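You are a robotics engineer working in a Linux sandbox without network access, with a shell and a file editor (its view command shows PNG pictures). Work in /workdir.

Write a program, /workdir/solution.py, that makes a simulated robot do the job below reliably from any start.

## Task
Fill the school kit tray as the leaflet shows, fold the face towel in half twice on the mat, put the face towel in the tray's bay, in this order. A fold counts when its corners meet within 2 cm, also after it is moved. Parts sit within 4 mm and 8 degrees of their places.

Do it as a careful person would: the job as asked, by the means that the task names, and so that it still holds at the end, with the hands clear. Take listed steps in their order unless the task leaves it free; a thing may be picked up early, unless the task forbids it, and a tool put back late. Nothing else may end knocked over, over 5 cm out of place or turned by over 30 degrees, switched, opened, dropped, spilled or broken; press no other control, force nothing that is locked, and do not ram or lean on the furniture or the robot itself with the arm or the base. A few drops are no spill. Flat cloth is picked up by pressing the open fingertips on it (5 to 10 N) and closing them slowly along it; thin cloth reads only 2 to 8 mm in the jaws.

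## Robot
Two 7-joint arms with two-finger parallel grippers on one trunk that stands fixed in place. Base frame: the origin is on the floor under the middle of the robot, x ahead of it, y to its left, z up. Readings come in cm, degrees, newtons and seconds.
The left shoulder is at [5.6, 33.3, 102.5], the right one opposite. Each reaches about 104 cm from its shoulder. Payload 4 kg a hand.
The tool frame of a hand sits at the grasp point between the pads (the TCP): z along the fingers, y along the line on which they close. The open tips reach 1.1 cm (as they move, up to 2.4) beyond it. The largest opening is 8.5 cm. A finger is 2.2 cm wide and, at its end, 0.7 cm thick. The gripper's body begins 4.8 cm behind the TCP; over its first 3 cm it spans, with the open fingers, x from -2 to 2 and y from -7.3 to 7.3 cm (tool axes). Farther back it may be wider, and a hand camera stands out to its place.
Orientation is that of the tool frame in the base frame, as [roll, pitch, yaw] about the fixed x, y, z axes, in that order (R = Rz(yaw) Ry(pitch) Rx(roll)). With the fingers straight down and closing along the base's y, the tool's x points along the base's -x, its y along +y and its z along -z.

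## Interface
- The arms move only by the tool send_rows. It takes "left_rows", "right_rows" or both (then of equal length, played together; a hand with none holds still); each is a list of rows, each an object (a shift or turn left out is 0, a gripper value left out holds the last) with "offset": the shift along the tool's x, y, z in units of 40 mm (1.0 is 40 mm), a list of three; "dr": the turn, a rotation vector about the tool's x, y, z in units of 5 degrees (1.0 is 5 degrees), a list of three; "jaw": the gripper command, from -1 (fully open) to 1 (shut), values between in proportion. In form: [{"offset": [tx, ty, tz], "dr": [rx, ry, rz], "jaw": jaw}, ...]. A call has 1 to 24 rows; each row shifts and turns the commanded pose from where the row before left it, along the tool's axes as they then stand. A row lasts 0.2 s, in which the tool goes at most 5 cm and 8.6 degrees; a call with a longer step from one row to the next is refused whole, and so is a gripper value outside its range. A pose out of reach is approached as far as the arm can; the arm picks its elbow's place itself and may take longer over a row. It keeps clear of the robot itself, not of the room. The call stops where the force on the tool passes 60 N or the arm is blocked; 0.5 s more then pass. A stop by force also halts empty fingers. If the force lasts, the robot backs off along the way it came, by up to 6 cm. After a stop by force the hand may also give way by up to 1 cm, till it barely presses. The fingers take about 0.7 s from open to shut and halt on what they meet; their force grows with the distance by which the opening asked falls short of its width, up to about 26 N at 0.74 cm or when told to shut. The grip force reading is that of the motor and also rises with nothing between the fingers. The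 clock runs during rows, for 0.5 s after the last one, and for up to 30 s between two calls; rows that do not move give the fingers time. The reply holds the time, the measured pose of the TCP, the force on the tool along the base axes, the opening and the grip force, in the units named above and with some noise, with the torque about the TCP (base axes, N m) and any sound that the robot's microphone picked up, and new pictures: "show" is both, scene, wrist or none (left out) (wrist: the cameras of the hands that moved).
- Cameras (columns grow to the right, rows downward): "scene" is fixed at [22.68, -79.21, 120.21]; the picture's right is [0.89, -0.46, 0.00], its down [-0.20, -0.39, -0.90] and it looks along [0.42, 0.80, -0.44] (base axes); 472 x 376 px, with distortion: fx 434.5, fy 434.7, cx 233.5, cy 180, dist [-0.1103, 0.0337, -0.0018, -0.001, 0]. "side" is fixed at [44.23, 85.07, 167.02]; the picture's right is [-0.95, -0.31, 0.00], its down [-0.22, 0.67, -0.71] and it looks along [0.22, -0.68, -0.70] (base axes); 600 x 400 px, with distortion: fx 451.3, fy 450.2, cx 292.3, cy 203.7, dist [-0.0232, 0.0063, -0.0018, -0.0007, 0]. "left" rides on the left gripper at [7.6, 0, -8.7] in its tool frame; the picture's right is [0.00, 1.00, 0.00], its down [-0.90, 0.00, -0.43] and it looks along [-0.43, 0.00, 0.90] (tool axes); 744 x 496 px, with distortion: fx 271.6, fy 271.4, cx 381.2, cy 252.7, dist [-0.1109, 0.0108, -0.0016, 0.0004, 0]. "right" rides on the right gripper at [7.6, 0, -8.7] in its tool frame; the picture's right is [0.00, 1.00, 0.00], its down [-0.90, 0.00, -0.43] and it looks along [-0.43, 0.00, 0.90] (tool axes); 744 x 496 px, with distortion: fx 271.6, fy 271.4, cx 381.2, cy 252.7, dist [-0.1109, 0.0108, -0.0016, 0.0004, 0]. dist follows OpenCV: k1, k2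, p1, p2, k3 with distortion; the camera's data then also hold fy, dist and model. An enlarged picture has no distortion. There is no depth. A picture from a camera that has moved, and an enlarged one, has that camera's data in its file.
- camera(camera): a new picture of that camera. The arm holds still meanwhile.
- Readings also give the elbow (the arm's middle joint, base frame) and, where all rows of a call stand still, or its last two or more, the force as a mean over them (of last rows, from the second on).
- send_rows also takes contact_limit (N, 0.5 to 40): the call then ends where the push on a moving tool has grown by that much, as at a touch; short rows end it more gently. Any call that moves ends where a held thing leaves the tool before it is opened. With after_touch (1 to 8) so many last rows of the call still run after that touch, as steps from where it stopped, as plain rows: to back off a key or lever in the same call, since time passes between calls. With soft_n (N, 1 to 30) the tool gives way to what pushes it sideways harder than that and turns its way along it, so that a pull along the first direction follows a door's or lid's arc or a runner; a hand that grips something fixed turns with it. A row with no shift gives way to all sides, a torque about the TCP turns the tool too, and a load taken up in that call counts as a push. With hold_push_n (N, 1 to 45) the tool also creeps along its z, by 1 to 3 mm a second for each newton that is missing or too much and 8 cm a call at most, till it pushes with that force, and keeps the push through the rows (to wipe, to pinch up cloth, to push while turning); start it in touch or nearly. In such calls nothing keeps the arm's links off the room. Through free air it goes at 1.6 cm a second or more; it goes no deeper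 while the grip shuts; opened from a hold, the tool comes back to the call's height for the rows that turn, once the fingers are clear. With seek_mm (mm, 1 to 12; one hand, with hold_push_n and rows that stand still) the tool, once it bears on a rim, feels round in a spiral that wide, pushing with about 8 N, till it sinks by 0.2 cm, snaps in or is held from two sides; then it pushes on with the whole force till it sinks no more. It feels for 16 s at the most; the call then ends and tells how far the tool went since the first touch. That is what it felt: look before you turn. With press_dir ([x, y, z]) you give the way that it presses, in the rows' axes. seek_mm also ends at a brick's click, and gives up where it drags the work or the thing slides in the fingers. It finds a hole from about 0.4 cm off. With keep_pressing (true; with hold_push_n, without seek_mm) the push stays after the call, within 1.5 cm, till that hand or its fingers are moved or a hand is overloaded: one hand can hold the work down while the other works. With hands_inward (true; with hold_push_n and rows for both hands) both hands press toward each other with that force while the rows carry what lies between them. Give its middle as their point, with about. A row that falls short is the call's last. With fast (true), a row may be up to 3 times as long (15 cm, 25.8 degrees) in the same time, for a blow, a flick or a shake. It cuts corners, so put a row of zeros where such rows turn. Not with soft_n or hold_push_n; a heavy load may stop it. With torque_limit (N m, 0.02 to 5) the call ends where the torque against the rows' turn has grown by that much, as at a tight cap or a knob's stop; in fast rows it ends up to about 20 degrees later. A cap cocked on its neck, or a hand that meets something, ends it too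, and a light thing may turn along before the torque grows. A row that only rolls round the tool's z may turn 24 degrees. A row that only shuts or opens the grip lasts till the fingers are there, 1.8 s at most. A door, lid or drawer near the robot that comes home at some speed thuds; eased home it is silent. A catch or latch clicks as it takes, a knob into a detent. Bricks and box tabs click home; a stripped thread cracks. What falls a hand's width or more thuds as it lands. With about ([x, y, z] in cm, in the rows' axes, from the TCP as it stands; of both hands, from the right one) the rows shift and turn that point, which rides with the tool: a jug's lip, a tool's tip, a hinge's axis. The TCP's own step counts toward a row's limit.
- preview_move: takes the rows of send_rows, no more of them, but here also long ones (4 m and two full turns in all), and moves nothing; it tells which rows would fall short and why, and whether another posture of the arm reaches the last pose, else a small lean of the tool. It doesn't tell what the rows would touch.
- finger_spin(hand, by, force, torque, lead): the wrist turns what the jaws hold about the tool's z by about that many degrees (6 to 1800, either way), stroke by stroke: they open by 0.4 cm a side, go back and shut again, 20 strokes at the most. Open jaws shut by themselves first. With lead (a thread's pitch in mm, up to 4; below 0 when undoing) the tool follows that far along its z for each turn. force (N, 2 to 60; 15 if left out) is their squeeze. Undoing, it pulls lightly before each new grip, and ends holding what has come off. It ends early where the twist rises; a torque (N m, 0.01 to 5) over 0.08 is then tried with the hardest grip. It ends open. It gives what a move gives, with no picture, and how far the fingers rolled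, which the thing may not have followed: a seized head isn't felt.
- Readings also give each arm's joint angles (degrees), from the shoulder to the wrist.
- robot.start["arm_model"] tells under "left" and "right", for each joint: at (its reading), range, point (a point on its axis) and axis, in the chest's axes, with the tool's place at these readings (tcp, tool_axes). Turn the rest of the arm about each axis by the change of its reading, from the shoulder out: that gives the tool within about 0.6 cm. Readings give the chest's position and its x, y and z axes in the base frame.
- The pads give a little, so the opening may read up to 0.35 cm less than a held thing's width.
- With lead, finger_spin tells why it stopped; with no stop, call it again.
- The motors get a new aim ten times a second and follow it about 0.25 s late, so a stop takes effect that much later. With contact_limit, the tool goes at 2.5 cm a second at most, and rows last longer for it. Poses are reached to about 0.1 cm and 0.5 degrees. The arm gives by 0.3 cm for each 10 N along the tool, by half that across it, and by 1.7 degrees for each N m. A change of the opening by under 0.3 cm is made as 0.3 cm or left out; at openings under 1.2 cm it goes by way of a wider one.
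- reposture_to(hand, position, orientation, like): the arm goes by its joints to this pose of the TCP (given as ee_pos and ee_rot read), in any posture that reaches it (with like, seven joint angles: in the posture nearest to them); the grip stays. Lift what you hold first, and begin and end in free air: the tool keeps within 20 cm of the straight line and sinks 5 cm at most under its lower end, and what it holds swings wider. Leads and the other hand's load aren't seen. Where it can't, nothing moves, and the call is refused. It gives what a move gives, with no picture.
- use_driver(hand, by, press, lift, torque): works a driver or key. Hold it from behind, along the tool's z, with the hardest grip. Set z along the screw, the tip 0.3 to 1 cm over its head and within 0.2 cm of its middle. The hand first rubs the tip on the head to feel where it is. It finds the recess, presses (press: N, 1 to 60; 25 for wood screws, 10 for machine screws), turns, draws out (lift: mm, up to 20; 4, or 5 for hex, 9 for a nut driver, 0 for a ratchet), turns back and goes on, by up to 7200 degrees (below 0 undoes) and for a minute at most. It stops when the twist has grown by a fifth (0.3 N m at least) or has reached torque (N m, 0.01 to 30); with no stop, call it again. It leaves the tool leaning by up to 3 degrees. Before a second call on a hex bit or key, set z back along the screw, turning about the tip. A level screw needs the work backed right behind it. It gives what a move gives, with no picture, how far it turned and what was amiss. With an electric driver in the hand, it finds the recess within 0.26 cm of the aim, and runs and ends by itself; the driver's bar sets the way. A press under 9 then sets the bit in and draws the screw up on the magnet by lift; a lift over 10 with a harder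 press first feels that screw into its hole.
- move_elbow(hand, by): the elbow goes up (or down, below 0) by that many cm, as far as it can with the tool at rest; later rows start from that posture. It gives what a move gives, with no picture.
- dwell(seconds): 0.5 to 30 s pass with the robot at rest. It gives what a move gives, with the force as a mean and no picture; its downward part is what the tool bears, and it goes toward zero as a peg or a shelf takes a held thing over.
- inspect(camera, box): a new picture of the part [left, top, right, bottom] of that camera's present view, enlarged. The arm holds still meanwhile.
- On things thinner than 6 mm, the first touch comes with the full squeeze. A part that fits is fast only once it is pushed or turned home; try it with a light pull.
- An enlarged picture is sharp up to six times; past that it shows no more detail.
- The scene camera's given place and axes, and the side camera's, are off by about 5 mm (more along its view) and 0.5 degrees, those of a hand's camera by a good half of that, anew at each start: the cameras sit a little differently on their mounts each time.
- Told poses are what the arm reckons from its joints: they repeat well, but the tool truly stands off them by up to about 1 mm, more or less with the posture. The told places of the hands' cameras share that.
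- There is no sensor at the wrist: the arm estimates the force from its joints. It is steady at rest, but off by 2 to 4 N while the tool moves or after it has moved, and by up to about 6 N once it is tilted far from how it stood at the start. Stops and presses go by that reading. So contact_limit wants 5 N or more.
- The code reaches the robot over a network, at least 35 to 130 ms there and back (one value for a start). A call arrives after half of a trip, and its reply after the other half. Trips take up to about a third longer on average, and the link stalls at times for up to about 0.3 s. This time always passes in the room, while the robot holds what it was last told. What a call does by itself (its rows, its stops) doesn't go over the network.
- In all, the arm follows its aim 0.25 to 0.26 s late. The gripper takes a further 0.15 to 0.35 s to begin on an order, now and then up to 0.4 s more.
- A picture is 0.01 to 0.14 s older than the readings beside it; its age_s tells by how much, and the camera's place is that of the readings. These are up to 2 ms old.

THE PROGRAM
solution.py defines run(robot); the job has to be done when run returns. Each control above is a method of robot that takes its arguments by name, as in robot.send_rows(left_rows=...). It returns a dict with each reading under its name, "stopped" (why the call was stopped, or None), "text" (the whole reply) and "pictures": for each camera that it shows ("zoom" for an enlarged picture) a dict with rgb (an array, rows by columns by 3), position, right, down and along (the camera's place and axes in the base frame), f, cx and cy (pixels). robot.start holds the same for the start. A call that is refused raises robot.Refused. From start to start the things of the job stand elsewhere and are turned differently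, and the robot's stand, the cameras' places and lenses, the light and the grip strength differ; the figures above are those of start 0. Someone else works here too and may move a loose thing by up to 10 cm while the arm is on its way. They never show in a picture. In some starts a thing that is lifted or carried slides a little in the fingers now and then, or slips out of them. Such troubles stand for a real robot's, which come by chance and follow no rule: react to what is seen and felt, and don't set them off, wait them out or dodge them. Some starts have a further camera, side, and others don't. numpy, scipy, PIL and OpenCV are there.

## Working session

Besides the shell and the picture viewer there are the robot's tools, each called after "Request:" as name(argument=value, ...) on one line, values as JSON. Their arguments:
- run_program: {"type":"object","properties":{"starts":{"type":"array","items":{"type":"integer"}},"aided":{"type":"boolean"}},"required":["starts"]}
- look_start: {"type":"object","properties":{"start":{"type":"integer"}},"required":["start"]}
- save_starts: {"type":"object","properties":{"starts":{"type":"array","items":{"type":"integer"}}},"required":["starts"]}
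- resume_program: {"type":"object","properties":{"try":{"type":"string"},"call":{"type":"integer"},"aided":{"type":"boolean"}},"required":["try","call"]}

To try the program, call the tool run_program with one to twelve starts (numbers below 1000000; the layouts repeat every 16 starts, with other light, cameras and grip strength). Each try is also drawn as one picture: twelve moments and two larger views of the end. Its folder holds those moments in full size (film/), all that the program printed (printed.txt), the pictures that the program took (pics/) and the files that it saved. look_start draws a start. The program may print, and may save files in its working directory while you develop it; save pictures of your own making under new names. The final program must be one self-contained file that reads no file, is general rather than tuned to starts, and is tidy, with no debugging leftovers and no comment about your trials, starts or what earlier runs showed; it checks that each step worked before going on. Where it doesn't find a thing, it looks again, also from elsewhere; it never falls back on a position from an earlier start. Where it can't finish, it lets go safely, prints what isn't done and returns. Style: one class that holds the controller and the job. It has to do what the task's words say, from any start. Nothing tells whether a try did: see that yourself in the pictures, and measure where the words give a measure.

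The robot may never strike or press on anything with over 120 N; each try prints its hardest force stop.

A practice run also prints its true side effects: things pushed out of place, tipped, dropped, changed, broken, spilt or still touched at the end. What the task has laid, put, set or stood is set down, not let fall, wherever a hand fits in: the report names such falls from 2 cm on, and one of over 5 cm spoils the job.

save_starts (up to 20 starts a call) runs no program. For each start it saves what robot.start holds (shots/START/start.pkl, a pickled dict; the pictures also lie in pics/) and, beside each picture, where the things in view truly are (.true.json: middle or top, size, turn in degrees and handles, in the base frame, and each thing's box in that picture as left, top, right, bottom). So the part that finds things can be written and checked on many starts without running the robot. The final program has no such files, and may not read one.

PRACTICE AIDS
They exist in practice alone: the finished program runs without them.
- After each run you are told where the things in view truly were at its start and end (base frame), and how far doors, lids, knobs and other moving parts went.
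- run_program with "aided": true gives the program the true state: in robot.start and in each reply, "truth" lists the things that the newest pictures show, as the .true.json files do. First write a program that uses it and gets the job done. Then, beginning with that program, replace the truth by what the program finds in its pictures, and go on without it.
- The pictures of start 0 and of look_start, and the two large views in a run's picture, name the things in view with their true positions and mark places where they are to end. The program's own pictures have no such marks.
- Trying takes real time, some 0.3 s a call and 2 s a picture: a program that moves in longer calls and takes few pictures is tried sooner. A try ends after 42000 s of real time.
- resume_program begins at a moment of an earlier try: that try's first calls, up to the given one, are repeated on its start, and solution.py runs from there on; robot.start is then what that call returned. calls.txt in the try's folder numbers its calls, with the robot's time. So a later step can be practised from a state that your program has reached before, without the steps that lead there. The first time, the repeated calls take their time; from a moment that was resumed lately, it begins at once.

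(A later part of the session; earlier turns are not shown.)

```bash
cd /workdir/src; cat a_head.py a_see.py
```

```text
"""Fills the school kit tray, folds the face towel twice and lays it in the tray's bay.

Lengths are in cm and angles in degrees, in the robot's base frame. The frame of the tray, and of
a part that sits in it, has x from the bay toward the sockets, y to the left and z up.
"""
import contextlib
import functools
import itertools
from collections import namedtuple

import cv2
import numpy as np
from scipy import ndimage, spatial
from scipy.spatial.transform import Rotation

X, Y, UP = np.eye(3)
HANDS = ('left', 'right')
SIDE = {'left': 1, 'right': -1}
OTHER = {'left': 'right', 'right': 'left'}
SHOULDER = {'left': np.array([6, 33, 102.5]), 'right': np.array([6, -33, 102.5])}
UPPER_ARM, FOREARM, WRIST = 42.1, 31.4, 30.95
LEAST_BEND = 6.  # the wrist flips where it straightens
TABLE = 73.0
CLEAR = TABLE + 17.5

TRAY_HEIGHT, FLOOR = 3.5, .4
BAY, BAY_SIZE = np.array([-5., 0, 0]), 19.2
MAT = np.array([1, 31.5, 0])
LEAFLET = np.array([(u, v, z) for u, z in ((17.5, 0), (24, 0), (32, 25.5), (38, 25.5)) for v in (1, 61)])
TOWEL, TOWEL_THICKNESS = 30.2, .6
CABINET = (-2, -40, 0), (30, -24, 50)
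FRONT_EDGE = -19.
PULL = 11.  # how far the tray is drawn toward the robot while it is filled
SECOND_GRIP = 7.
PINCH = 4.5  # the opening of the jaws as they are pressed on cloth
INSET = 1.9  # the second pinch lies so near the end that the outer finger scoops up both layers
LEAST_WIDTH = {1: .15, 2: .49, 4: .8}  # what the jaws read with so many layers of towel in them
OVERHANG = 5.2  # how far the folded towel's corners are slid over the table's edge

# The hand's ways with the folded towel, as (x, z, tilt, opening): from the table's edge, and from the middle of the bay.
CLAMPING = ((-9, 5, 55, 8.5), (-8, -4.8, 72, 8.5), (-.7, -4.8, 75, 8.5), (-.8, -3.8, 75, 8.5), (-1.6, -2.2, 75, 8.5),
            (-2, -.9, 75, 8.5), (-1.5, -.2, 67, 1.8))
LIFTING = ((0, 6, 40, 1.3), (4, 17, 25, 1.3), (5, 23, 25, 1.3))
LAYING = ((6, 23, 25, 1.3), (10.5, 19, 28, 1.3), (10.5, 17.5, 28, 1.3), (4.5, 13, 30, 1.3), (-3, 6, 33, 1.3), (-6.2, 1.8, 33, 1.3))
LEAVING = ((-6.2, 1.8, 33, 3.5), (-9, 6, 33, 3.5), (-9.5, 11, 30, 3.5))

# The share of red in each colour, and its share of blue as the imaginary part.
COLOURS = {'beige': [.375 + .27j], 'mat': [.24 + .31j, .3 + .29j], 'pink': [.43 + .3j], 'teal': [.14 + .435j, .25 + .385j],
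           'white': [.338 + .315j], 'brown': [.46 + .2j], 'yellow': [.54 + .05j, .49 + .12j], 'red': [.6 + .17j, .69 + .12j],
           'green': [.24 + .2j, .3 + .17j], 'blue': [.18 + .52j, .24 + .46j], 'purple': [.37 + .41j]}
GROUND = ('beige', 'mat', 'pink', 'teal')
UNSEEN = .35

# cap: the length of the upper end that has the colour; socket and hole: the place and size of its opening in the tray.
Part = namedtuple('Part', 'name size round colour cap socket hole')
NOTEBOOK = Part('notebook', (.7, 9.4, 14.6), False, 'yellow', 10.5, (13.5, 0), (.91, 9.7))
ERASER = Part('eraser', (1.25, 2.2, 5.6), False, 'white', 5.6, (13.21, 7.51), (1.47, 2.48))
HIGHLIGHTER = Part('highlighter', (1.6, 1.6, 9.), True, 'green', 9., (13.21, -7.41), (1.8,))
CRAYONS = Part('crayon box', (2.3, 6.1, 9.5), False, 'red', 9.5, (8., 5.61), (2.58, 6.39))
TUBE = Part('pencil tube', (3.6, 3.6, 10.), True, 'blue', 2.8, (8., -2.), (3.82,))
GLUE = Part('glue stick', (2., 2., 8.5), True, 'purple', 2.6, (8., -7.11), (2.21,))
SPIRAL = .4  # the share of the notebook's width that is its binding
LEAFLET_ORDER = (NOTEBOOK, ERASER, HIGHLIGHTER, CRAYONS, TUBE, GLUE)


class Pose(namedtuple('Pose', 'p R')):
    """A place and a rotation matrix; a @ b chains two poses."""

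    def __matmul__(self, other):
        return Pose(self.p + self.R @ other.p, self.R @ other.R)

    def inverse(self):
        return Pose(-self.p @ self.R, self.R.T)

    def shifted(self, by):
        return Pose(self.p + by, self.R)

    def apply(self, points):
        return np.asarray(points, float) @ self.R.T + self.p

    def local(self, points):
        return (np.asarray(points, float) - self.p) @ self.R


# tool: the TCP in the part's frame; skew: by how much the jaws meet the part askew before they shut.
Grip = namedtuple('Grip', 'tool width lean skew cost')
# One hand's share of a part's way: it takes the part at `source` and brings it to `target`.
Leg = namedtuple('Leg', 'hand grip source target')


def ending(legs, target):
    return legs[:-1] + [legs[-1]._replace(target=target)]


def turn(axis, degrees):
    return Rotation.from_rotvec(np.radians(degrees) * np.asarray(axis, float)).as_matrix()


def rz(degrees):
    return turn(UP, degrees)


def place(x=0., y=0., z=0., yaw=0.):
    return Pose(np.array([x, y, z], float), rz(yaw))


def norm(v):
    return np.linalg.norm(v, axis=-1)


def unit(v):
    return v / np.maximum(norm(v), 1e-9)[..., None]


def flat(v):
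    return unit(np.asarray(v, float) * [1, 1, 0])


def at(p, z):
    return np.array([p[0], p[1], z], float)


def heading(v):
    return np.degrees(np.arctan2(v[..., 1], v[..., 0]))


def wrap(angle, period=360.):
    return (angle + period / 2) % period - period / 2


def above(value, limit, scale):
    """A cost that grows with the square of the excess over a limit."""
    return (np.maximum(value - limit, 0) / scale) ** 2


def cheapest(options):
    return min(options, key=lambda option: option[0], default=(np.inf, None))


def tool(azimuth, lean=0.):
    """Fingers down and leaning toward the azimuth, the camera on that side, the jaws closing across."""
    return rz(azimuth) @ turn(Y, -lean) @ np.diag([1., -1, -1])


def jaw(width):
    return float(np.clip(1 - width / 4.25, -1, 1))


def tip(width):
    """How far the fingertips stand beyond the TCP at an opening."""
    return 2.4 - 5.715 * (1 - np.sqrt(1 - ((width / 2 - .52) / 5.715) ** 2))


def hand_boxes(width):
    """The hand at an opening, as boxes in the tool frame: (middles, half sizes)."""
    h, t = width / 2, tip(width)
    knuckle, elbow = h + 3.3, 6.2 + .13 * width
    finger = [(-1.1, 1.1, h, h + .7, t - 3.75, t), (-1.1, 1.1, h, h + 1.35, t - 4.2, t - .65),
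              (-1.95, 1.95, h + .2, h + 1.4, t - 7, t - 3.5), (-1.35, 1.35, h, knuckle, t - 5.7, t - 4.2),
              (-1.35, 1.35, h, max(knuckle, (knuckle + elbow) / 2), t - 7.4, t - 5.7), (-1.35, 1.35, 0, elbow, -9, t - 7.4)]
    body = [(-2, 2, -4.2, 4.2, -10, -4.7), (-3.8, 3.8, -3.8, 3.8, -14, -10), (-5.5, -3.2, -1.5, 1.5, -11.9, -8.2),
            (6.4, 9.6, -1.5, 1.5, -11.4, -8.2), (3, 7, -.8, .8, -12.5, -10), (3, 7.7, -4.6, 4.6, -16.7, -13.5),
            (-4.6, 4.6, -4.6, 4.6, -36, -14)]
    boxes = np.array(finger + [(a, b, -d, -c, e, f) for a, b, c, d, e, f in finger] + body).reshape(-1, 3, 2)
    return boxes.mean(2), np.diff(boxes)[..., 0] / 2


def box_points(low, high, spacing):
    """Points spread over the faces of a box."""
    axes = [np.linspace(a, b, int(np.ceil((b - a) / spacing)) + 1) for a, b in zip(low, high)]
    points = np.stack(np.meshgrid(*axes), -1).reshape(-1, 3)
    return points[((points == low) | (points == high)).any(1)]


@functools.lru_cache(None)
def hand_points(width, spacing):
    return np.vstack([box_points(m - s, m + s, spacing) for m, s in zip(*hand_boxes(width))])


def part_points(part, spacing=1.2):
    a, b, height = part.size
    points = box_points((-a / 2, -b / 2, 0), (a / 2, b / 2, height), spacing)
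    if part.round:
        points[:, :2] *= np.minimum(1, a / 2 / np.maximum(norm(points[:, :2]), 1e-6))[:, None]
    return points


def hand_gap(hand_pose, width, points):
    """The least distance between the hand and some points; below zero where they meet."""
    local = hand_pose.local(points)
    local = local[(np.abs(local[:, :2]) < 13).all(1) & (local[:, 2] < 6)]
    if not len(local):
        return 3.
    middles, halves = hand_boxes(width)
    return min(3., (np.abs(local[:, None] - middles) - halves).max(2).min())


def wrist_offset(hand, pose):
    return pose.p - WRIST * pose.R[:, 2] - SHOULDER[hand]


def roll(hand, pose):
    """Roughly the last joint's angle: zero with the camera on the side away from the shoulder."""
    return -heading(flat(wrist_offset(hand, pose)) @ pose.R)


def joints(hand, pose):
    """Shoulder, elbow (as high as it goes), wrist and TCP."""
    offset = wrist_offset(hand, pose)
    span, along = norm(offset), unit(offset)
    ahead = np.clip((UPPER_ARM ** 2 + span ** 2 - FOREARM ** 2) / (2 * span), 0, UPPER_ARM)
    elbow = ahead * along + np.sqrt(UPPER_ARM ** 2 - ahead ** 2) * unit(UP - along[2] * along)
    return np.array([0 * UP, elbow, offset, pose.p - SHOULDER[hand]]) + SHOULDER[hand]


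def wrist_angles(hand, pose):
    """How far the wrist bends toward the shoulder, how far it bends in all, and how far the tool is twisted."""
    shoulder, elbow, wrist, _ = joints(hand, pose)
    forearm, fingers = unit(wrist - elbow), pose.R[:, 2]
    inward = np.cross(flat(np.cross(UP, wrist - shoulder)), forearm)
    twist = wrap(heading(np.cross(forearm, fingers) @ pose.R) + 90)
    return np.degrees(np.arctan2(fingers @ inward, fingers @ forearm)), np.degrees(np.arccos(fingers @ forearm)), twist


def strain(hand, pose):
    """How near a pose, and the 4 cm over it, come to the arm's limits; infinite beyond them."""
    offset = wrist_offset(hand, pose)
    span = norm(offset)
    if not 28 < span < 72.4 or norm(offset + 4 * UP) > 72.9:
        return np.inf
    inward, bend, twist = wrist_angles(hand, pose)
    twist = max(abs(twist), abs(roll(hand, pose)))
    if inward < LEAST_BEND or bend > 110 or twist > 150:
        return np.inf
    return above(span, 66, 3) + above(-span, -36, 3) + above(-inward, -16, 4) + above(bend, 90, 10) + above(twist, 80, 35)


def polyline(corners, step):
    """Points at even steps along a broken line, from the first step to its end."""
    corners = np.array(corners, float)
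    run = np.r_[0, np.cumsum(norm(np.diff(corners[:, :3], axis=0)))]
    marks = np.linspace(0, run[-1], int(run[-1] / step) + 2)[1:]
    return np.stack([np.interp(marks, run, column) for column in corners.T], 1)


def way(frame, *points):
    """Points given in a level frame, as (x, y, z, yaw) in the base frame."""
    return [(*frame.apply(point), heading(frame.R[:, 0])) for point in points]


def arc(start, end, step, turning):
    """Level frames at even steps from one to another."""
    yaw, angle = heading(start.R[:, 0]), heading(end.R[:, 0] @ start.R)
    count = int(max(norm(end.p - start.p) / step, abs(angle) / turning)) + 1
    return [place(*start.p + t * (end.p - start.p), yaw + t * angle) for t in np.arange(1, count + 1) / count]


def between(corners, sides):
    """The frame in the middle of an edge: its y runs from the corner on side -1 to that on side 1."""
    along = sum(sides[hand] * corners[hand] for hand in HANDS)
    return place(*sum(corners.values()) / 2, heading(along) - 90)


def fingertips(point, R, width):
    """The pose of a hand whose rounded fingertips rest on a point."""
    return Pose(point + .5 * UP - (tip(width) - .5) * R[:, 2] + .6 * np.clip(4 * R[2, 0], -1, 1) * R[:, 0], R)


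def tilted(frame, x, z, tilt, width, axes):
    """The pose of a hand that tilts toward a frame's x, one finger under the other and its tip at x and z."""
    R = frame.R @ turn(Y, -tilt)
    return Pose(frame.apply([x, 0, z]) + R @ (width / 2 * X - tip(width) * axes[:, 2]), R @ axes)


def angle_between(a, b):
    return np.degrees(Rotation.from_matrix(a.R.T @ b.R).magnitude())


class Failed(Exception):
    """A step did not work."""


class Slipped(Failed):
    """A thing has slipped out of the fingers."""


class Moved(Failed):
    """A part is not where it was seen."""

    def __init__(self, part):
        super().__init__('the %s is not where it was' % part.name)
        self.part = part


class Shape:
    """Upright prisms: edges to look for in pictures, and solids that hide what lies behind them."""

    def __init__(self, prisms, holes=()):
        self.solids, edges = [], []
        for outline, low, high in prisms:
            foot, top = outline + low * UP, outline + high * UP
            sides = unit(np.cross(np.roll(outline, -1, 0) - outline, UP))
            self.solids.append((np.vstack([sides, UP, -UP]), np.r_[(sides * outline).sum(1), high, -low]))
            for i, side in enumerate(sides):
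                edges += [(top[i - 1], top[i], sides[i - 1], UP, False), (foot[i - 1], foot[i], sides[i - 1], -UP, False),
                          (foot[i], top[i], sides[i - 1], side, len(sides) > 8)]
        edges += [(rim[i - 1], rim[i], UP, UP, False) for rim in holes for i in range(len(rim))]
        start, end, one, other, smooth = map(np.array, zip(*edges))
        counts = np.clip(norm(end - start) / .15, 1, 28).astype(int)
        self.along, self.one, self.other, self.smooth = (np.repeat(a, counts, 0) for a in (unit(end - start), one, other, smooth))
        self.points = np.vstack([a + np.outer((np.arange(n) + 1) / (n + 1), b - a) for a, b, n in zip(start, end, counts)])

    def hides(self, pose, eye, points, margin):
        """Which of the points this shape, grown by a margin, hides from an eye."""
        eye, rays = pose.local(eye), (points - eye) @ pose.R
        hidden = np.zeros(len(points), bool)
        for normals, levels in self.solids:
            closing = rays @ normals.T
            reach = (levels + margin - normals @ eye) / np.where(closing == 0, 1e-12, closing)
            hidden |= np.where(closing < 0, reach, 0).max(1) < np.where(closing < 0, 1, reach).min(1)
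        return hidden

    def edges(self, pose, view, others):
        """The edge points that a view shows, as indices; others are (shape, pose, margin) that may hide them."""
        eye = pose.local(view.pose.p) - self.points
        one, other = (eye * self.one).sum(1) > 0, (eye * self.other).sum(1) > 0
        shown = np.flatnonzero(np.where(self.smooth, one != other, one | other) & view.shows(pose.apply(self.points)))
        for shape, where, margin in [(self, pose, -.02)] + view.hands + others:
            shown = shown[~shape.hides(where, view.pose.p, pose.apply(self.points[shown]), margin)]
        return shown


def oblong(a, b, x=0., y=0.):
    return np.array([[-1, -1, 0], [1, -1, 0], [1, 1, 0], [-1, 1, 0]]) * [a / 2, b / 2, 0] + [x, y, 0]


def circle(diameter, x=0., y=0.):
    return np.array([rz(angle)[:, 0] for angle in range(0, 360, 9)]) * diameter / 2 + [x, y, 0]


def section(part, size, x=0., y=0.):
    return circle(size[0], x, y) if part.round else oblong(*size[:2], x, y)


@functools.lru_cache(None)
def part_shape(part):
    outline = oblong(part.size[0], part.size[1] - SPIRAL, 0, -SPIRAL / 2) if part is NOTEBOOK else section(part, part.size)
    return Shape([(outline, 0, part.size[2])])


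@functools.lru_cache(None)
def hand_shape(width, bulkiest=np.inf):
    return Shape([(oblong(*2 * half[:2], *middle[:2]), middle[2] - half[2], middle[2] + half[2])
                  for middle, half in zip(*hand_boxes(width))
                  if (middle[2] > -10 and middle[0] < 1 or middle[2] < -12) and half[1] < bulkiest])


BLOCK = Shape([(oblong(10, 20, 10), 0, TRAY_HEIGHT)],
              [section(part, part.hole, *part.socket) + TRAY_HEIGHT * UP for part in LEAFLET_ORDER])
BLOCK_TOP = place(10, 0, TRAY_HEIGHT)
WALLS = Shape([(outline, 0, TRAY_HEIGHT) for outline in (oblong(.4, 20, -14.8), oblong(20, .4, -5, 9.8), oblong(20, .4, -5, -9.8))])
STAND = Shape([(oblong(4.4, 10.6), -.3, .5), (oblong(2.4, 10.6), .5, 3)])
PAD = np.array([(1.21, -2.63, 0), (1.21, .34, 0), (1.1, .77, 0), (.78, 1.08, 0), (.35, 1.2, 0)])
OPEN_FINGERS = Shape([(np.vstack([PAD, PAD[::-1] * [-1, 1, 1]]), *ends) for ends in ((4.33, 4.86), (-4.86, -4.33))])
FINGERS_FRAME = Pose(np.zeros(3), turn(X, 90))


def stances(part, slopes=(0,)):
    """The ways in which a part rests on a level: standing, or lying with one end raised by a slope."""
    lying = [turn(Y, 90 - slope) @ rz(spin) for slope in slopes for spin in (0, 90)[:1 + (part in (ERASER, CRAYONS))]]
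    return [Pose(-(part_points(part, .4) @ R[2]).min() * UP, R) for R in [np.eye(3)] * (0 in slopes) + lying]


def middle(part, pose):
    return pose.apply(part.size[2] / 2 * UP)


def reversed_ends(part, pose):
    """A lying part's pose with its ends changed over."""
    return pose @ Pose(part.size[2] * UP, turn(Y if part is NOTEBOOK else X, 180))


def coloured_points(part, R):
    """Points that show a part's colour. White shows only on the face that is uppermost under the rotation R."""
    half = np.array([*part.size[:2], part.cap]) / 2
    grid = np.array(list(itertools.product((-1, 0, 1), (-1, -.35, .35, 1), np.linspace(-1, 1, 5))))
    if part.round:
        grid[:, :2] /= np.maximum(norm(grid[:, :2]), 1)[:, None]
    points = grid * (.82 * half - .05)
    if part.colour == 'white':
        axis = np.abs(R[2]).argmax()
        points[:, axis] = half[axis] * np.sign(R[2, axis])
    return points + (part.size[2] - half[2]) * UP


def camera_pose(picture):
    axes = np.array([picture['right'], picture['down'], picture['along']]).T
    return Pose(np.array(picture['position'], float), Rotation.from_matrix(axes).as_matrix())


class View:
    """A picture, with the pose of its camera (x to the right, y down, z along the view) and of the hands."""

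    def __init__(self, picture, pose, hands):
        self.rgb, self.pose, self.hands = picture['rgb'], pose, hands
        self.size = np.array(self.rgb.shape[1::-1])
        self.focal = np.array([picture['f'], picture.get('fy', picture['f'])])
        self.centre = np.array([picture['cx'], picture['cy']])
        self.dist = np.array(picture.get('dist', np.zeros(5)), float)

    def project(self, points):
        local = self.pose.local(points)
        x, y = (local[..., i] / np.maximum(local[..., 2], .01) for i in range(2))
        k1, k2, p1, p2, _ = self.dist
        r2 = x * x + y * y
        gain = 1 + k1 * r2 + k2 * r2 * r2 + 2 * (p1 * y + p2 * x)
        return np.stack([x * gain + p2 * r2, y * gain + p1 * r2], -1) * self.focal + self.centre

    def rays(self, pixels):
        plain = cv2.undistortPoints(((pixels - self.centre) / self.focal)[:, None], np.eye(3), self.dist)[:, 0]
        return np.c_[plain, np.ones(len(plain))] @ self.pose.R.T

    def on_level(self, pixels, z):
        rays = self.rays(pixels)
        return self.pose.p + rays * ((z - self.pose.p[2]) / np.minimum(rays[:, 2], -.01))[:, None]

    def shows(self, points):
        pixels = self.project(points)
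        return ((pixels > 4) & (pixels < self.size - 5)).all(-1)

    @staticmethod
    def read(image, pixels):
        return cv2.remap(image, pixels.astype(np.float32), None, cv2.INTER_LINEAR, borderValue=UNSEEN)

    def colours(self):
        """A mask for each colour, with the table top as the white balance."""
        image = cv2.GaussianBlur(self.rgb.astype(np.float32), (0, 0), .8) + 1
        light = image @ np.ones(3, np.float32)
        share = (image[..., 0] + 1j * image[..., 2]) / light
        beige = COLOURS['beige'][0]
        table = share[(np.abs(share - beige) < .025) & (light > 400)]
        if len(table) > 3000:
            share += beige - complex(np.median(table.real), np.median(table.imag))
        gaps = {name: np.min([np.abs(share - known) for known in some], 0) for name, some in COLOURS.items()}
        least = np.min(list(gaps.values()), 0)
        return {name: (gap == least) & (light > {'white': 400, 'beige': 200}.get(name, 75)) for name, gap in gaps.items()}

    def match(self, colour, covered=()):
        """One where the picture has a colour, zero on the bare ground, and between where other things are."""
        ground = np.any([self.colours[name] for name in GROUND], 0)
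        match = np.where(self.colours[colour], 1, np.where(ground, 0, UNSEEN)).astype(np.float32)
        for points in covered:
            cv2.fillConvexPoly(match, cv2.convexHull(np.clip(self.project(points), -2000, 3000).astype(np.int32)), UNSEEN)
        return match

    def covers(self, match, bodies):
        """How well each body, given by its points, fills a patch of its colour and leaves none round it."""
        pixels, around = self.project(bodies), circle(2)[::3, :2]
        margin = (.5 + .05 * norm(np.ptp(bodies[0], axis=0))) * self.focal[0] / norm(bodies[:, :1] - self.pose.p)[..., None]
        ring = np.take_along_axis(pixels, (pixels @ around.T).argmax(1)[..., None], 1) + margin * around
        return self.read(match, pixels).mean(1) - .5 * (self.read(match, ring) > .7).mean(1)

    def slopes(self):
        """The gradients of the colours along the columns and the rows, in units of the picture's grain."""
        image = cv2.GaussianBlur(np.log(self.rgb.astype(np.float32) + 25), (0, 0), 1.)
        slopes = [cv2.Sobel(image, -1, *order) for order in ((1, 0), (0, 1))]
        return [slope / (np.median(norm(slopes[0])) + .01) for slope in slopes]

    def ridges(self, pixels, normals, reach):
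        """Along each normal: how sure each pixel is to be the crest of an edge across it, and that crest's exact place."""
        steps = np.arange(-reach - 1, reach + 2)
        line = pixels[:, None] + steps[:, None] * normals[:, None]
        (gx, gy), (nx, ny) = (self.read(slope, line) for slope in self.slopes), normals.T[..., None, None]
        across, askew = norm(gx * nx + gy * ny), norm(gy * nx - gx * ny)[:, 1:-1]
        before, here, after = across[:, :-2], across[:, 1:-1], across[:, 2:]
        strength = np.maximum(here - 2 * askew - 1, 0) * (here > before) * (here >= after)
        return strength / (strength + 3), steps[1:-1] + (after - before) / np.maximum(4 * here - 2 * before - 2 * after, 1e-6)


def best_shift(crests, slopes, centre, scope):
    """Searches for the step that puts most edge points on crests; slopes tell their pixels per step."""
    random, reach = np.random.default_rng(0), crests.shape[1] // 2
    steps = np.vstack([np.zeros(6), random.normal(size=(3000, 6)) * scope])
    for blur in np.geomspace(max(reach / 14, 1), 1, 6):
        soft = ndimage.grey_dilation(crests, structure=-(np.arange(-int(2 * blur), int(2 * blur) + 1)[None] / blur) ** 2 / 5)
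        offsets = np.clip(np.rint(steps @ slopes.T).astype(int) + reach, 0, 2 * reach)
        scores = soft[np.arange(len(soft)), offsets].mean(1) - .004 * ((steps + centre) ** 2).sum(1)
        best = steps[np.argsort(-scores)[:80]]
        jitter = np.linalg.inv(slopes.T @ slopes / len(slopes) / (blur / 2) ** 2 + 6 * np.eye(6) / scope ** 2)
        steps = np.vstack([best, best.repeat(14, 0) + random.multivariate_normal(np.zeros(6), jitter, 80 * 14)])
    return best[0]


def fit(shape, pose, frame, spread, views, others):
    """Moves a shape till its edges lie on those in the views.

    It shifts along and turns about the axes of `frame`, by about `spread`. Returns the pose, and the share
    of the edge points that the pictures bear out.
    """
    def moved(step):
        change = step * spread
        return frame @ Pose(change[:3], Rotation.from_rotvec(change[3:], degrees=True).as_matrix()) @ frame.inverse() @ pose

    step = np.zeros(6)
    for scope in (1., .3, 0, 0):
        now, nudged, lines, slopes = moved(step), [moved(step + .01 * axis) for axis in np.eye(6)], [], []
        for view in views:
            shown = shape.edges(now, view, others)
            points = shape.points[shown]
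            pixels = view.project(now.apply(points))
            normals = unit(view.project(now.apply(points + .01 * shape.along[shown])) - pixels) @ [[0, 1], [-1, 0]]
            slopes.append(np.stack([((view.project(near.apply(points)) - pixels) * normals).sum(1) / .01 for near in nudged], 1))
            lines += [(view, pixels, normals)] if len(shown) else []
        slopes = np.vstack(slopes)
        if len(slopes) < 20:
            return pose, 0.
        reach = int(np.clip(2.5 * scope * np.percentile(norm(slopes), 90), 6, 200))
        crests, offsets = map(np.vstack, zip(*(view.ridges(pixels, normals, reach) for view, pixels, normals in lines)))
        change = best_shift(crests, slopes, step, scope) if scope else np.zeros(6)
        for window in (2.5, 2, 1.5, 1.5):
            weights = crests / (1 + ((offsets - (slopes @ change)[:, None]) / window) ** 2) ** 2
            nearest = np.arange(len(weights)), weights.argmax(1)
            weighted = slopes.T * weights[nearest] / 16
            change = np.linalg.solve(weighted @ slopes + np.eye(6), weighted @ offsets[nearest] - step)
        step += change
    return moved(step), (weights[nearest] > .2).mean()


def spot(points, stance, views, matches, allowed):
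    """The likeliest places of a coloured thing, as (match, pose): its stance, turned about the vertical and shifted."""
    random, points = np.random.default_rng(0), stance.apply(points)

    def placed(states, points):
        across = (points[..., 0] + 1j * points[..., 1]) * np.exp(1j * states[:, 2:]) + states[:, :1] + 1j * states[:, 1:2]
        return np.stack(np.broadcast_arrays(across.real, across.imag, points[..., 2]), -1)

    def scores(states):
        return np.mean([view.covers(match, placed(states, points)) for view, match in zip(views, matches)], 0)

    seeds = [np.zeros((0, 3))]
    for view, match in zip(views, matches):
        blobs = ndimage.label(match == 1)[0]
        if blobs.any():
            odds = np.bincount(blobs.ravel())[blobs[blobs > 0]] ** -.5
            pixels = random.choice(np.argwhere(blobs)[:, ::-1], 6000, p=odds / odds.sum())
            anchors, states = random.choice(points, 6000), np.c_[np.zeros((6000, 2)), random.uniform(-np.pi, np.pi, 6000)]
            states[:, :2] = (view.on_level(pixels, anchors[:, 2]) - placed(states, anchors[:, None])[:, 0])[:, :2]
            seeds.append(states[allowed(np.c_[states[:, :2], np.full(6000, TABLE)])][:2000])
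    states, found = np.vstack(seeds), []
    if not len(states):
        return found
    states = states[np.argsort(-scores(states))[:100]]
    for jitter in (1, .7, .5, .3, .2, .1):
        tries = states[:, None] + np.vstack([np.zeros(3), random.normal(size=(15, 3))]) * [jitter, jitter, 2 * jitter / norm(points[:, :2]).max()]
        marks = scores(tries.reshape(-1, 3)).reshape(-1, 16)
        states, marks = tries[np.arange(len(tries)), marks.argmax(1)], marks.max(1)
    middles = placed(states, points).mean(1)
    while len(found) < 4 and marks.max() > .4:
        x, y, yaw = states[marks.argmax()]
        found.append((marks.max(), place(x, y, 0, np.degrees(yaw)) @ stance))
        marks[(norm(middles - middles[marks.argmax()]) < 1.5) & (np.abs(np.cos(states[:, 2] - yaw)) > .9)] = 0
    return found
```

```bash
cd /workdir/src; cat b_move.py c_see.py
```

```text
class KitPacker:
    """The controller of both arms, and the job."""

    def __init__(self, robot):
        self.robot = robot
        self.state = dict(robot.start)
        self.aim = {hand: self.pose(hand) for hand in HANDS}
        self.mount = {hand: self.pose(hand).inverse() @ camera_pose(robot.start['pictures'][hand]) for hand in HANDS}
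        self.bench = self.tray = self.stand = self.folded = None
        self.places, self.seated, self.held, self.astray, self.on_cloth = {}, [], {}, {}, []

    # ------------------------------------------------------------------ moving

    def call(self, control, **arguments):
        reply = getattr(self.robot, control)(**arguments)
        self.state.update(reply)
        for hand in HANDS:
            if hand + '_rows' in arguments or arguments.get('hand') == hand:
                self.aim[hand] = self.pose(hand)
        if 'left the tool' in (reply.get('stopped') or ''):
            raise Slipped('something slipped out of the fingers')
        return reply

    def pose(self, hand):
        return Pose(np.array(self.state[hand + '_ee_pos'], float),
                    Rotation.from_euler('xyz', self.state[hand + '_ee_rot'], degrees=True).as_matrix())

    def width(self, hand):
        return self.state[hand + '_grip_width']

    @staticmethod
    def line(hand, start, end, step=4.6, turning=7.5):
        """Poses from start to end, a row apart; the tool rolls the way that keeps its last joint in range."""
        axis = np.cross(start.R[:, 2], end.R[:, 2])
        swing = np.degrees(np.arctan2(norm(axis), start.R[:, 2] @ end.R[:, 2]))
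        wanted = roll(hand, end) - roll(hand, start)
        twist = wanted + wrap(heading(end.R[:, 0] @ turn(unit(axis), swing) @ start.R) - wanted)
        count = int(max(norm(end.p - start.p) / step, np.hypot(swing, twist) / turning)) + 1
        return [Pose(start.p + t * (end.p - start.p), turn(unit(axis), swing * t) @ start.R @ rz(twist * t))
                for t in np.arange(1, count + 1) / count]

    def rows(self, hand, path):
        rows, last = [], self.aim[hand]
        for pose in path:
            change = last.inverse() @ pose
            vector = Rotation.from_matrix(change.R).as_rotvec(degrees=True)
            count = int(max(norm(change.p) / 4.95, norm(vector) / 8.5)) + 1
            for i in range(count):
                offset = Rotation.from_rotvec(-vector * i / count, degrees=True).apply(change.p / count)
                rows.append({'offset': (offset / 4).tolist(), 'dr': (vector / count / 5).tolist()})
            last = pose
        return rows

    def follow(self, paths, width=None, **options):
        """Plays paths of one or both hands together; tells whether they ran to their end."""
        rows = {hand: self.rows(hand, path) for hand, path in paths.items()}
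        count = max(map(len, rows.values()))
        for some in rows.values():
            some += [{} for _ in range(count - len(some))]
            if width is not None:
                some[0]['jaw'] = jaw(width)
        for i in range(0, count, 24):
            reply = self.call('send_rows', **{hand + '_rows': some[i:i + 24] for hand, some in rows.items()}, **options)
            if reply['stopped'] or 'out of reach' in reply['text']:
                return False
        for hand, path in paths.items():  # friction stops the arm a little short of its aim
            self.aim[hand] = self.pose(hand).shifted(.6 * np.clip(path[-1].p - self.pose(hand).p, -.15, .15))
        return True

    def move(self, goals, step=4.6, **options):
        return self.follow({hand: self.line(hand, self.pose(hand), goal, step) for hand, goal in goals.items()}, **options)

    def sweep(self, hand, poses, step, **options):
        """Moves a hand straight from pose to pose."""
        path = [self.pose(hand)]
        for pose in poses:
            path += self.line(hand, path[-1], pose, step, 5.)
        if not self.follow({hand: path[1:]}, **options):
            raise Failed('the %s arm is held up' % hand)

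    def rise(self, hand, by, step=1.2):
        self.move({hand: self.pose(hand).shifted(by * UP)}, step)

    def grip(self, hand, width):
        self.call('send_rows', **{hand + '_rows': [{'jaw': jaw(width)}]})

    def bulk(self, hand, spacing):
        """Points of a hand and what it holds, in the tool frame."""
        points = hand_points(self.width(hand), 2 * spacing)
        if hand not in self.held:
            return points
        part, grip = self.held[hand]
        return np.vstack([points, grip.tool.local(part_points(part, spacing))])

    def raised(self, hand, pose, level):
        return pose.shifted(max(0., level - pose.apply(self.bulk(hand, 50.))[:, 2].min()) * UP)

    def within_reach(self, hand, pose):
        """Leans a pose about its lowest point till the arm reaches it with a bent wrist; near the shoulder it rises."""
        bulk = self.bulk(hand, 50.)
        for _ in range(60):
            offset = wrist_offset(hand, pose)
            too_far = norm(offset) > 72.6
            if norm(offset) < 27:
                pose = pose.shifted(.5 * UP)
                continue
            if not too_far and wrist_angles(hand, pose)[0] >= LEAST_BEND:
                break
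            pivot = min(pose.apply(bulk), key=lambda point: point[2])
            lean = turn(unit(np.cross(offset, offset + SHOULDER[hand] - pivot)) if too_far else flat(np.cross(UP, offset)), 1.)
            pose = Pose(pivot + lean @ (pose.p - pivot), lean @ pose.R)
        return pose

    def lifts(self, hand, path):
        """How far each pose of a path has to rise: an empty hand passes over everything, a load as low as is safe."""
        if hand not in self.held:
            bulk = self.bulk(hand, 50.)
            return np.array([max(0., CLEAR - pose.apply(bulk)[:, 2].min()) for pose in path])
        tops = np.vstack([points for points, _ in self.obstacles(self.tray, self.places, None)[1:]])
        tree, bulk, lifts = spatial.cKDTree(tops[:, :2]), self.bulk(hand, 1.5), []
        for pose in path:
            points = pose.apply(bulk)
            margin = min(4., 1.3 + .2 * min(norm((pose.p - end.p)[:2]) for end in (path[0], path[-1])))
            pairs = spatial.cKDTree(points[:, :2]).sparse_distance_matrix(tree, margin, output_type='ndarray')
            lifts.append(np.r_[0, TABLE + 3.5 - points[:, 2], tops[pairs['j'], 2] + 2 - points[pairs['i'], 2]].max())
        return ndimage.maximum_filter1d(lifts, 5)

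    def route(self, hand, goal):
        """A path straight up, across above what is on the bench, and straight down to the goal."""
        start = self.pose(hand)
        level = [start] + self.line(hand, start, goal, 1.5 if hand in self.held else 2.3, 3.75)
        for i in range(1, len(level) - 1):
            inward = wrist_angles(hand, level[i])[0]
            lean = np.clip(20 - inward, 0, 3 * min(i, len(level) - 1 - i))
            level[i] = Pose(level[i].p, turn(flat(np.cross(UP, wrist_offset(hand, level[i]))), lean) @ level[i].R)
        across = [pose.shifted(lift * UP) for pose, lift in zip(level, self.lifts(hand, level))]
        path = self.line(hand, start, across[0], 3.) + across[::2] + across[-1:] * 2 + self.line(hand, across[-1], goal, 3.)
        return [self.within_reach(hand, pose) for pose in path[:-1]] + [goal]

    def travel(self, hand, goal, width=None):
        """Takes a hand to a pose over the top of everything, in another posture of the arm if need be."""
        swivel, shoulder, _, _, _, wrist, _ = self.state[hand + '_joint angles']
        if hand not in self.held and (wrist < -LEAST_BEND or shoulder < -8 and abs(swivel) > 80):
            self.unwind(hand)
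        if not self.follow({hand: self.route(hand, goal)}, width=width):
            self.unwind(hand)
            if not self.follow({hand: self.route(hand, goal)}, width=width):
                raise Failed('the %s arm cannot get there' % hand)

    def unwind(self, hand):
        """Draws a hand back, high over the bench, and gives the arm its plain posture: elbow up, wrist unwound."""
        self.move({hand: self.within_reach(hand, self.raised(hand, self.pose(hand), CLEAR + 6))})
        here, azimuth = self.pose(hand), 5 * SIDE[hand]
        spot = at(SHOULDER[hand] + 40 * rz(azimuth)[:, 0], CLEAR + 16)
        self.move({hand: Pose(spot, tool(azimuth + roll(hand, here) * -.8))})
        self.elbow_up(hand, 2)
        for lean in (0, 45):
            with contextlib.suppress(self.robot.Refused):
                orientation = Rotation.from_matrix(tool(azimuth, lean)).as_euler('xyz', degrees=True)
                return self.call('reposture_to', hand=hand, position=spot.tolist(), orientation=orientation.tolist(),
                                 like=[-5., 10., 0., 100., 0., 65. - lean, 0.])
            here = self.pose(hand)
            wrist = here.p - WRIST * here.R[:, 2]
            swing = np.cross(here.R[:, 2], unit(wrist - self.state[hand + '_elbow']))
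            R = turn(unit(swing), np.degrees(np.arcsin(norm(swing)))) @ here.R
            self.move({hand: Pose(spot, R)})

    def elbow_up(self, hand, least=5):
        gain = joints(hand, self.pose(hand))[1, 2] - self.state[hand + '_elbow'][2]
        if gain > least:
            with contextlib.suppress(self.robot.Refused):
                self.call('move_elbow', hand=hand, by=float(gain - .5))

    def park(self, hand):
        rest = Pose(np.array([43, 52 * SIDE[hand], 100.]), tool(0, 10))
        if norm(self.pose(hand).p - rest.p) > 2:
            self.travel(hand, rest)
            self.elbow_up(hand)

    # ------------------------------------------------------------------ seeing

    def view(self, hand, pose, picture=None):
        """What a hand's camera shows from a pose of that hand."""
        poses = {hand: pose, OTHER[hand]: self.pose(OTHER[hand])}
        hands = [(hand_shape(round(self.width(each), 1)), poses[each], .03) for each in HANDS]
        return View(picture or self.robot.start['pictures'][hand], pose @ self.mount[hand], hands)

    def look(self, hand, points=None):
        """A picture from a hand's camera at rest: all of its view, or enlarged round some points."""
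        self.call('dwell', seconds=.5)
        pose = self.pose(hand)
        if points is None:
            return self.view(hand, pose, self.call('camera', camera=hand)['pictures'][hand])
        wide = self.view(hand, pose)
        pixels = np.clip(wide.project(points), 0, wide.size)
        least = max(.17, 4.5 / norm(points - wide.pose.p).min())
        half = wide.size / 2 * np.clip(((np.ptp(pixels, axis=0) + 24) / wide.size).max(), least, .9)
        centre = np.clip((pixels.min(0) + pixels.max(0)) / 2, half, wide.size - half)
        box = np.r_[centre - half, centre + half].astype(int).tolist()
        return self.view(hand, pose, self.call('inspect', camera=hand, box=box)['pictures']['zoom'])

    def calibrate(self, hand):
        """Finds how a camera sits on its hand, from the open fingers against the towel."""
        for u in (-2, 4, -8):
            over = self.bench.apply([u, MAT[1], 24])
            self.travel(hand, self.within_reach(hand, Pose(over, tool(heading(over - SHOULDER[hand]), 33))), width=8.5)
            view = self.look(hand, (self.pose(hand) @ FINGERS_FRAME).apply(OPEN_FINGERS.points))
            view.hands, fingers = [], self.pose(hand) @ FINGERS_FRAME
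            seen, support = fit(OPEN_FINGERS, fingers, view.pose, (.25, .25, .5, .1, .1, .3), [view], [])
            if support > .55:
                self.mount[hand] = FINGERS_FRAME @ seen.inverse() @ view.pose
                return
        raise Failed('the %s camera does not see its fingers' % hand)

    def in_sight(self, without):
        """The things that may hide a part, or the tray, as (shape, pose, margin)."""
        things = [(part_shape(part), pose, .03 if part in self.seated else .15)
                  for part, pose in self.places.items() if part is not without]
        things += [(part_shape(part), self.pose(hand) @ grip.tool.inverse(), .3)
                   for hand, (part, grip) in self.held.items() if part is not without]
        things += [(STAND, self.stand, .15)] if self.stand else []
        return things + ([(BLOCK, self.tray, .05), (WALLS, self.tray, .1)] if without else [])

    def fit_tray(self, guess, view, spread=(.4, .4, .15, .2, .2, 1.5)):
        return fit(BLOCK, guess, guess @ BLOCK_TOP, spread, [view], self.in_sight(None))

    def set_tray(self, pose):
        top = pose @ BLOCK_TOP
        self.tray = place(*top.p[:2], TABLE + TRAY_HEIGHT, heading(top.R[:, 0])) @ BLOCK_TOP.inverse()
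        self.places.update({part: self.seat(part) for part in self.seated})

    def locate_tray(self, views):
        """Searches pictures for the tray; tells whether it is in one."""
        points = box_points((-14.8, -9.8, .2), (14.8, 9.8, 3.3), 5.)
        guesses = spot(points, place(z=TABLE), views, [view.match('teal') for view in views], lambda p: p[:, 0] > 20)
        fits = [self.fit_tray(guess @ place(yaw=yaw), view, (.8, .8, .3, .2, .2, 3))
                for _, guess in guesses[:2] for yaw in (0, 180) for view in views if view.shows(guess.p)]
        pose, support = max(fits, key=lambda found: found[1], default=(None, 0))
        if support > .5:
            self.set_tray(pose)
        return support > .5

    def measure_tray(self, hand):
        """Brings the tray's pose up to date from where a hand stands."""
        for _ in range(2):
            pose, support = self.fit_tray(self.tray, self.look(hand, self.tray.apply(BLOCK.points)))
            if support > .55:
                return self.set_tray(pose)
            self.locate_tray([self.look(hand)])
        raise Failed('the tray is not to be seen')

    def check_tray(self):
        over = self.tray @ Pose(np.array([-6, 0, 22.]), tool(0, 32))
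        hand = self.free_hand(over)
        self.travel(hand, self.within_reach(hand, over), width=8.5)
        self.measure_tray(hand)

    def ground(self, point):
        """The height on which a thing would lie at a point."""
        u, v, _ = self.tray.local(point)
        if abs(u) < 15 and abs(v) < 10:
            return TABLE + (TRAY_HEIGHT if u > 5 else FLOOR)
        return TABLE + TOWEL_THICKNESS * (np.abs(self.bench.local(point) - MAT)[:2].max() < TOWEL / 2)

    def on_table(self, points):
        u, v, _ = self.bench.local(points).T
        return (u > -27) & (v > -15) & (v < 103) & (u < np.where((v > 1) & (v < 61), 19, 43))

    def fit_part(self, part, guess, views, spread):
        """Fits a part that stands or lies; the notebook stands in its stand."""
        others = self.in_sight(part) + [(STAND, guess, .3)] * int(part is NOTEBOOK and guess.R[2, 2] > .9)
        pose, support = fit(part_shape(part), guess, Pose(middle(part, guess), np.eye(3)), spread, views, others)
        if part.round and pose.R[2, 2] < .9:
            pose = pose @ place(yaw=heading(-pose.R[2]))
        return pose, support

    def locate(self, part, views, stances, spread=(.5, .5, .15, .5, .5, 10)):
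        """Searches pictures for a part in some stances; returns (how sure, pose)."""
        covered = [self.bench.apply(LEAFLET), self.bench.apply(box_points((-15, -80, -TABLE), CABINET[1], 200.))]
        covered += [pose.apply(part_points(other, 50.) * 1.05) for other, pose in self.places.items() if other is not part]
        matches = [view.match(part.colour, covered if part.colour == 'white' else []) for view in views]

        def tried(guess):
            if guess.R[2, 2] > .9 and guess.R[:, 0] @ self.bench.R[:, 0] < 0:  # what stands faces the robot
                guess = guess @ place(yaw=180)
            pose, support = self.fit_part(part, guess, views, spread)
            body = pose.apply(coloured_points(part, pose.R))[None]
            cover = [view.covers(match, body)[0] for view, match in zip(views, matches)]
            return support * min(1, max(cover) / .7) * np.clip(min(cover) / .25, 0, 1), pose

        found = [(0., None)]
        for stance in stances:
            points = coloured_points(part, stance.R)
            for _, guess in spot(points, stance.shifted((TABLE + .3) * UP), views, matches, self.on_table):
                centre = guess.apply(points.mean(0))
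                if part is not NOTEBOOK or stance.R[2, 2] < .9:
                    guess = guess.shifted((self.ground(centre) - TABLE - .3) * UP)
                found.append(tried(guess))
                if part.round and part.cap < part.size[2] and stance.R[2, 2] < .9:
                    found.append(tried(reversed_ends(part, guess).shifted((part.size[2] - part.cap) * guess.R[:, 2])))
        best = max(found, key=lambda option: option[0])
        return max(best, tried(best[1]), key=lambda option: option[0]) if best[0] else best

    def free_hand(self, pose):
        """The empty hand that is nearest to a pose; the other one makes room for it."""
        hand = min((hand for hand in HANDS if hand not in self.held), key=lambda hand: norm(wrist_offset(hand, pose)))
        self.park(OTHER[hand])
        return hand

    def survey(self, near):
        """Yields pictures of the bench from above, the last three at a time: first near a point, then farther off."""
        spots = [self.bench @ Pose(np.array([u, v, 25.]), tool(0, 32))
                 for u, v in ((-16, -5), (-5, 8), (-16, 24), (-5, 40), (-16, 56), (-5, 76), (-16, 86), (4, 66))]
        views = []
        for pose in sorted(spots, key=lambda pose: norm((pose.p + 9 * self.bench.R[:, 0] - near)[:2])):
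            hand = self.free_hand(pose)
            self.travel(hand, self.within_reach(hand, pose), width=8.5)
            views.append(self.look(hand))
            yield views[-3:]

    def examine(self, part, point):
        """Looks from three sides at a point where a part may be; tells whether it has found its pose."""
        hand = self.free_hand(Pose(point, tool(0)))
        options, views = [], []
        for swing in (0, -35, 35, -70, 70):
            frame = place(*point[:2], CLEAR + 2, heading(point - SHOULDER[hand]) + swing)
            poses = [frame @ Pose(np.array(offset), tool(0, 25)) for offset in ((-3, -8, 0), (-15, 0, 0), (-3, 8, 0))]
            options.append((sum(min(30, strain(hand, pose)) for pose in poses) + abs(swing) / 5, poses))
        for pose in cheapest(options)[1]:
            self.travel(hand, self.within_reach(hand, pose), width=8.5)
            views.append(self.look(hand, point + circle(part.size[2] + 8)))
        seat, support = self.fit_seated(part, views)
        if support > .5 and seat:
            self.seated.append(part)
            self.set_tray(self.tray)
            return True
        found = [self.locate(part, views, stances(part), (.5, .5, .4, 3, 3, 10))]
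        if found[0][0] < .65:
            found.append(self.locate(part, views, stances(part, (-22, 22)), (.7, .7, 1, 9, 9, 10)))
        sure, pose = max(found, key=lambda option: option[0])
        if sure > .4:
            self.places[part] = self.head_first(part, pose, views) if pose.R[2, 2] < .7 else pose
        return sure > .4

    @staticmethod
    def head_first(part, pose, views):
        """Tells the ends of a lying part apart: toward its foot it shows more green."""
        lead = 0.
        for view in views:
            eye = pose.local(view.pose.p) - part.size[2] / 2 * UP
            face = flat(eye) * part.size[0] / 2 if part.round else np.sign(eye[0]) * part.size[0] / 2 * X
            across = np.linspace(-.4, .4, 15)[:, None] * part.size[1] * np.cross(UP, unit(face))
            green = view.read(view.rgb[..., 1], view.project(pose.apply([face + across + share * part.size[2] * UP for share in (.27, .73)])))
            lead += unit(eye) @ unit(face) * (green[0].mean() - green[1].mean())
        return pose if lead > 0 else reversed_ends(part, pose)

    def fit_seated(self, part, views):
        """Whether a part, looked for in its socket, stands on the socket's floor; and how well the views bear that out."""
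        seat = self.seat(part)
        pose, support = fit(part_shape(part), seat, seat @ place(z=2.), (.12, .12, .4, 2, 2, 1), views, self.in_sight(part))
        offset = seat.local(pose.p)
        return norm(offset[:2]) < .5 and abs(offset[2]) < .4, support

    def find_strays(self):
        """Finds the parts that have fallen or been moved."""
        for part, near in list(self.astray.items()):
            tried = [near] if self.places.pop(part, None) else []
            if not (tried and self.examine(part, near)):
                for views in self.survey(near):
                    sure, pose = max((self.locate(part, some, stances(part)) for some in (views[-1:], views[-2:])), key=lambda option: option[0])
                    if sure > .25 and all(norm(middle(part, pose) - point) > 4 for point in tried):
                        tried.append(middle(part, pose))
                        if self.examine(part, tried[-1]):
                            break
                else:
                    raise Failed('the %s is not to be found' % part.name)
            if part is NOTEBOOK and self.places[part].R[2, 2] > .9 and part not in self.seated:
                self.stand = self.places[part]
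            del self.astray[part]

    def find_loose_parts(self):
        """Finds the parts that stand on the bench, the notebook in its stand; what is doubtful gets a closer look later."""
        area = self.bench.apply([0, 65, 0])
        self.astray = dict.fromkeys(sorted(LEAFLET_ORDER, key=lambda part: part is ERASER), area)
        for views in itertools.islice(self.survey(area), 1, 5):
            for part in [part for part in self.astray if part not in self.places]:
                sure, pose = self.locate(part, views, [place()])
                if sure > .35:
                    self.places[part], self.astray[part] = pose, middle(part, pose)
                if sure > .52:
                    del self.astray[part]
            if len(self.places) == len(LEAFLET_ORDER):
                break
        self.stand = self.places.get(NOTEBOOK)

    def watch(self, hand):
        """Takes the idle hand to where its camera sees, from the side, what the other hand holds."""
        worker = self.pose(OTHER[hand])
        part, grip = self.held[OTHER[hand]]
        where = worker @ grip.tool.inverse()
        arm = joints(OTHER[hand], worker)
        arm[1] = self.state[OTHER[hand] + '_elbow']
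        arm, options = polyline(arm, 5.), []
        furniture = np.vstack([points for points, _ in self.obstacles(self.tray, {}, None)[:2]])
        for azimuth, distance, aside, lean in itertools.product(range(-135, 136, 15), (32, 42, 54, 68), (-35, 0, 35), (35, 55)):
            along = rz(azimuth)[:, 0]
            pose = Pose(at(where.p - distance * along, CLEAR + 3), tool(azimuth + aside, lean))
            cost = strain(hand, pose) + 8 * (1 - abs(along @ worker.R[:, 1])) + distance / 10
            if cost < np.inf and self.view(hand, pose).shows(where.apply([[0, 0, -5], [0, 0, 7]])).all():
                own = polyline(joints(hand, pose), 5.)
                cost += above(-norm(own[:, None] - arm).min(), -26, 3) + above(-norm(own[:, None] - furniture).min(), -16, 2)
                options.append((cost + above(-own[6:, 0].min(), -25, 3), pose))
        shape, best = part_shape(part), []
        for cost, pose in sorted(options, key=lambda option: option[0])[:25]:
            shown = shape.points[shape.edges(where, self.view(hand, pose), self.in_sight(part))]
            best.append((cost + 10 / (1 + (shown[:, 2] < .1).sum() / 3), pose))
        if best:
            self.travel(hand, cheapest(best)[1], width=8.5)

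    def measure_held(self, hand, at_tray):
        """Measures how a part sits in the fingers; at the tray, returns the tray's pose as that hand sees it."""
        part, grip = self.held[hand]
        if self.width(hand) < grip.width - .5:
            raise Failed('the %s is no longer in the fingers' % part.name)
        points = (self.pose(hand) @ grip.tool.inverse()).apply(part_points(part, 50.))
        points = np.vstack([points, self.tray.apply(BLOCK.points)]) if at_tray else np.vstack([points - 2 * UP, points])
        own, side = self.look(hand, points), self.look(OTHER[hand], points)
        tray = None
        if at_tray:
            tray, support = self.fit_tray(self.tray, own)
            if support < .45:
                raise Failed('the tray is not where it was')
            self.set_tray(tray)
            seen, support = fit(BLOCK, tray, side.pose, (.1, .1, .1, .25, .25, .25), [side], self.in_sight(None))
            side.pose = tray @ seen.inverse() @ side.pose if support > .35 else side.pose
        pose = self.pose(hand)
        for doubt in (1, 3):
            where, support = fit(part_shape(part), pose @ grip.tool.inverse(), pose.shifted(pose.R[:, 2]),
                                 (.35 * doubt, .07, .35 * doubt, .5, 4 * doubt, .5), [own, side], self.in_sight(part))
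            if support > .4:
                self.held[hand] = part, grip._replace(tool=where.inverse() @ pose)
                return tray
        raise Failed('the %s does not sit in the fingers as it should' % part.name)
```

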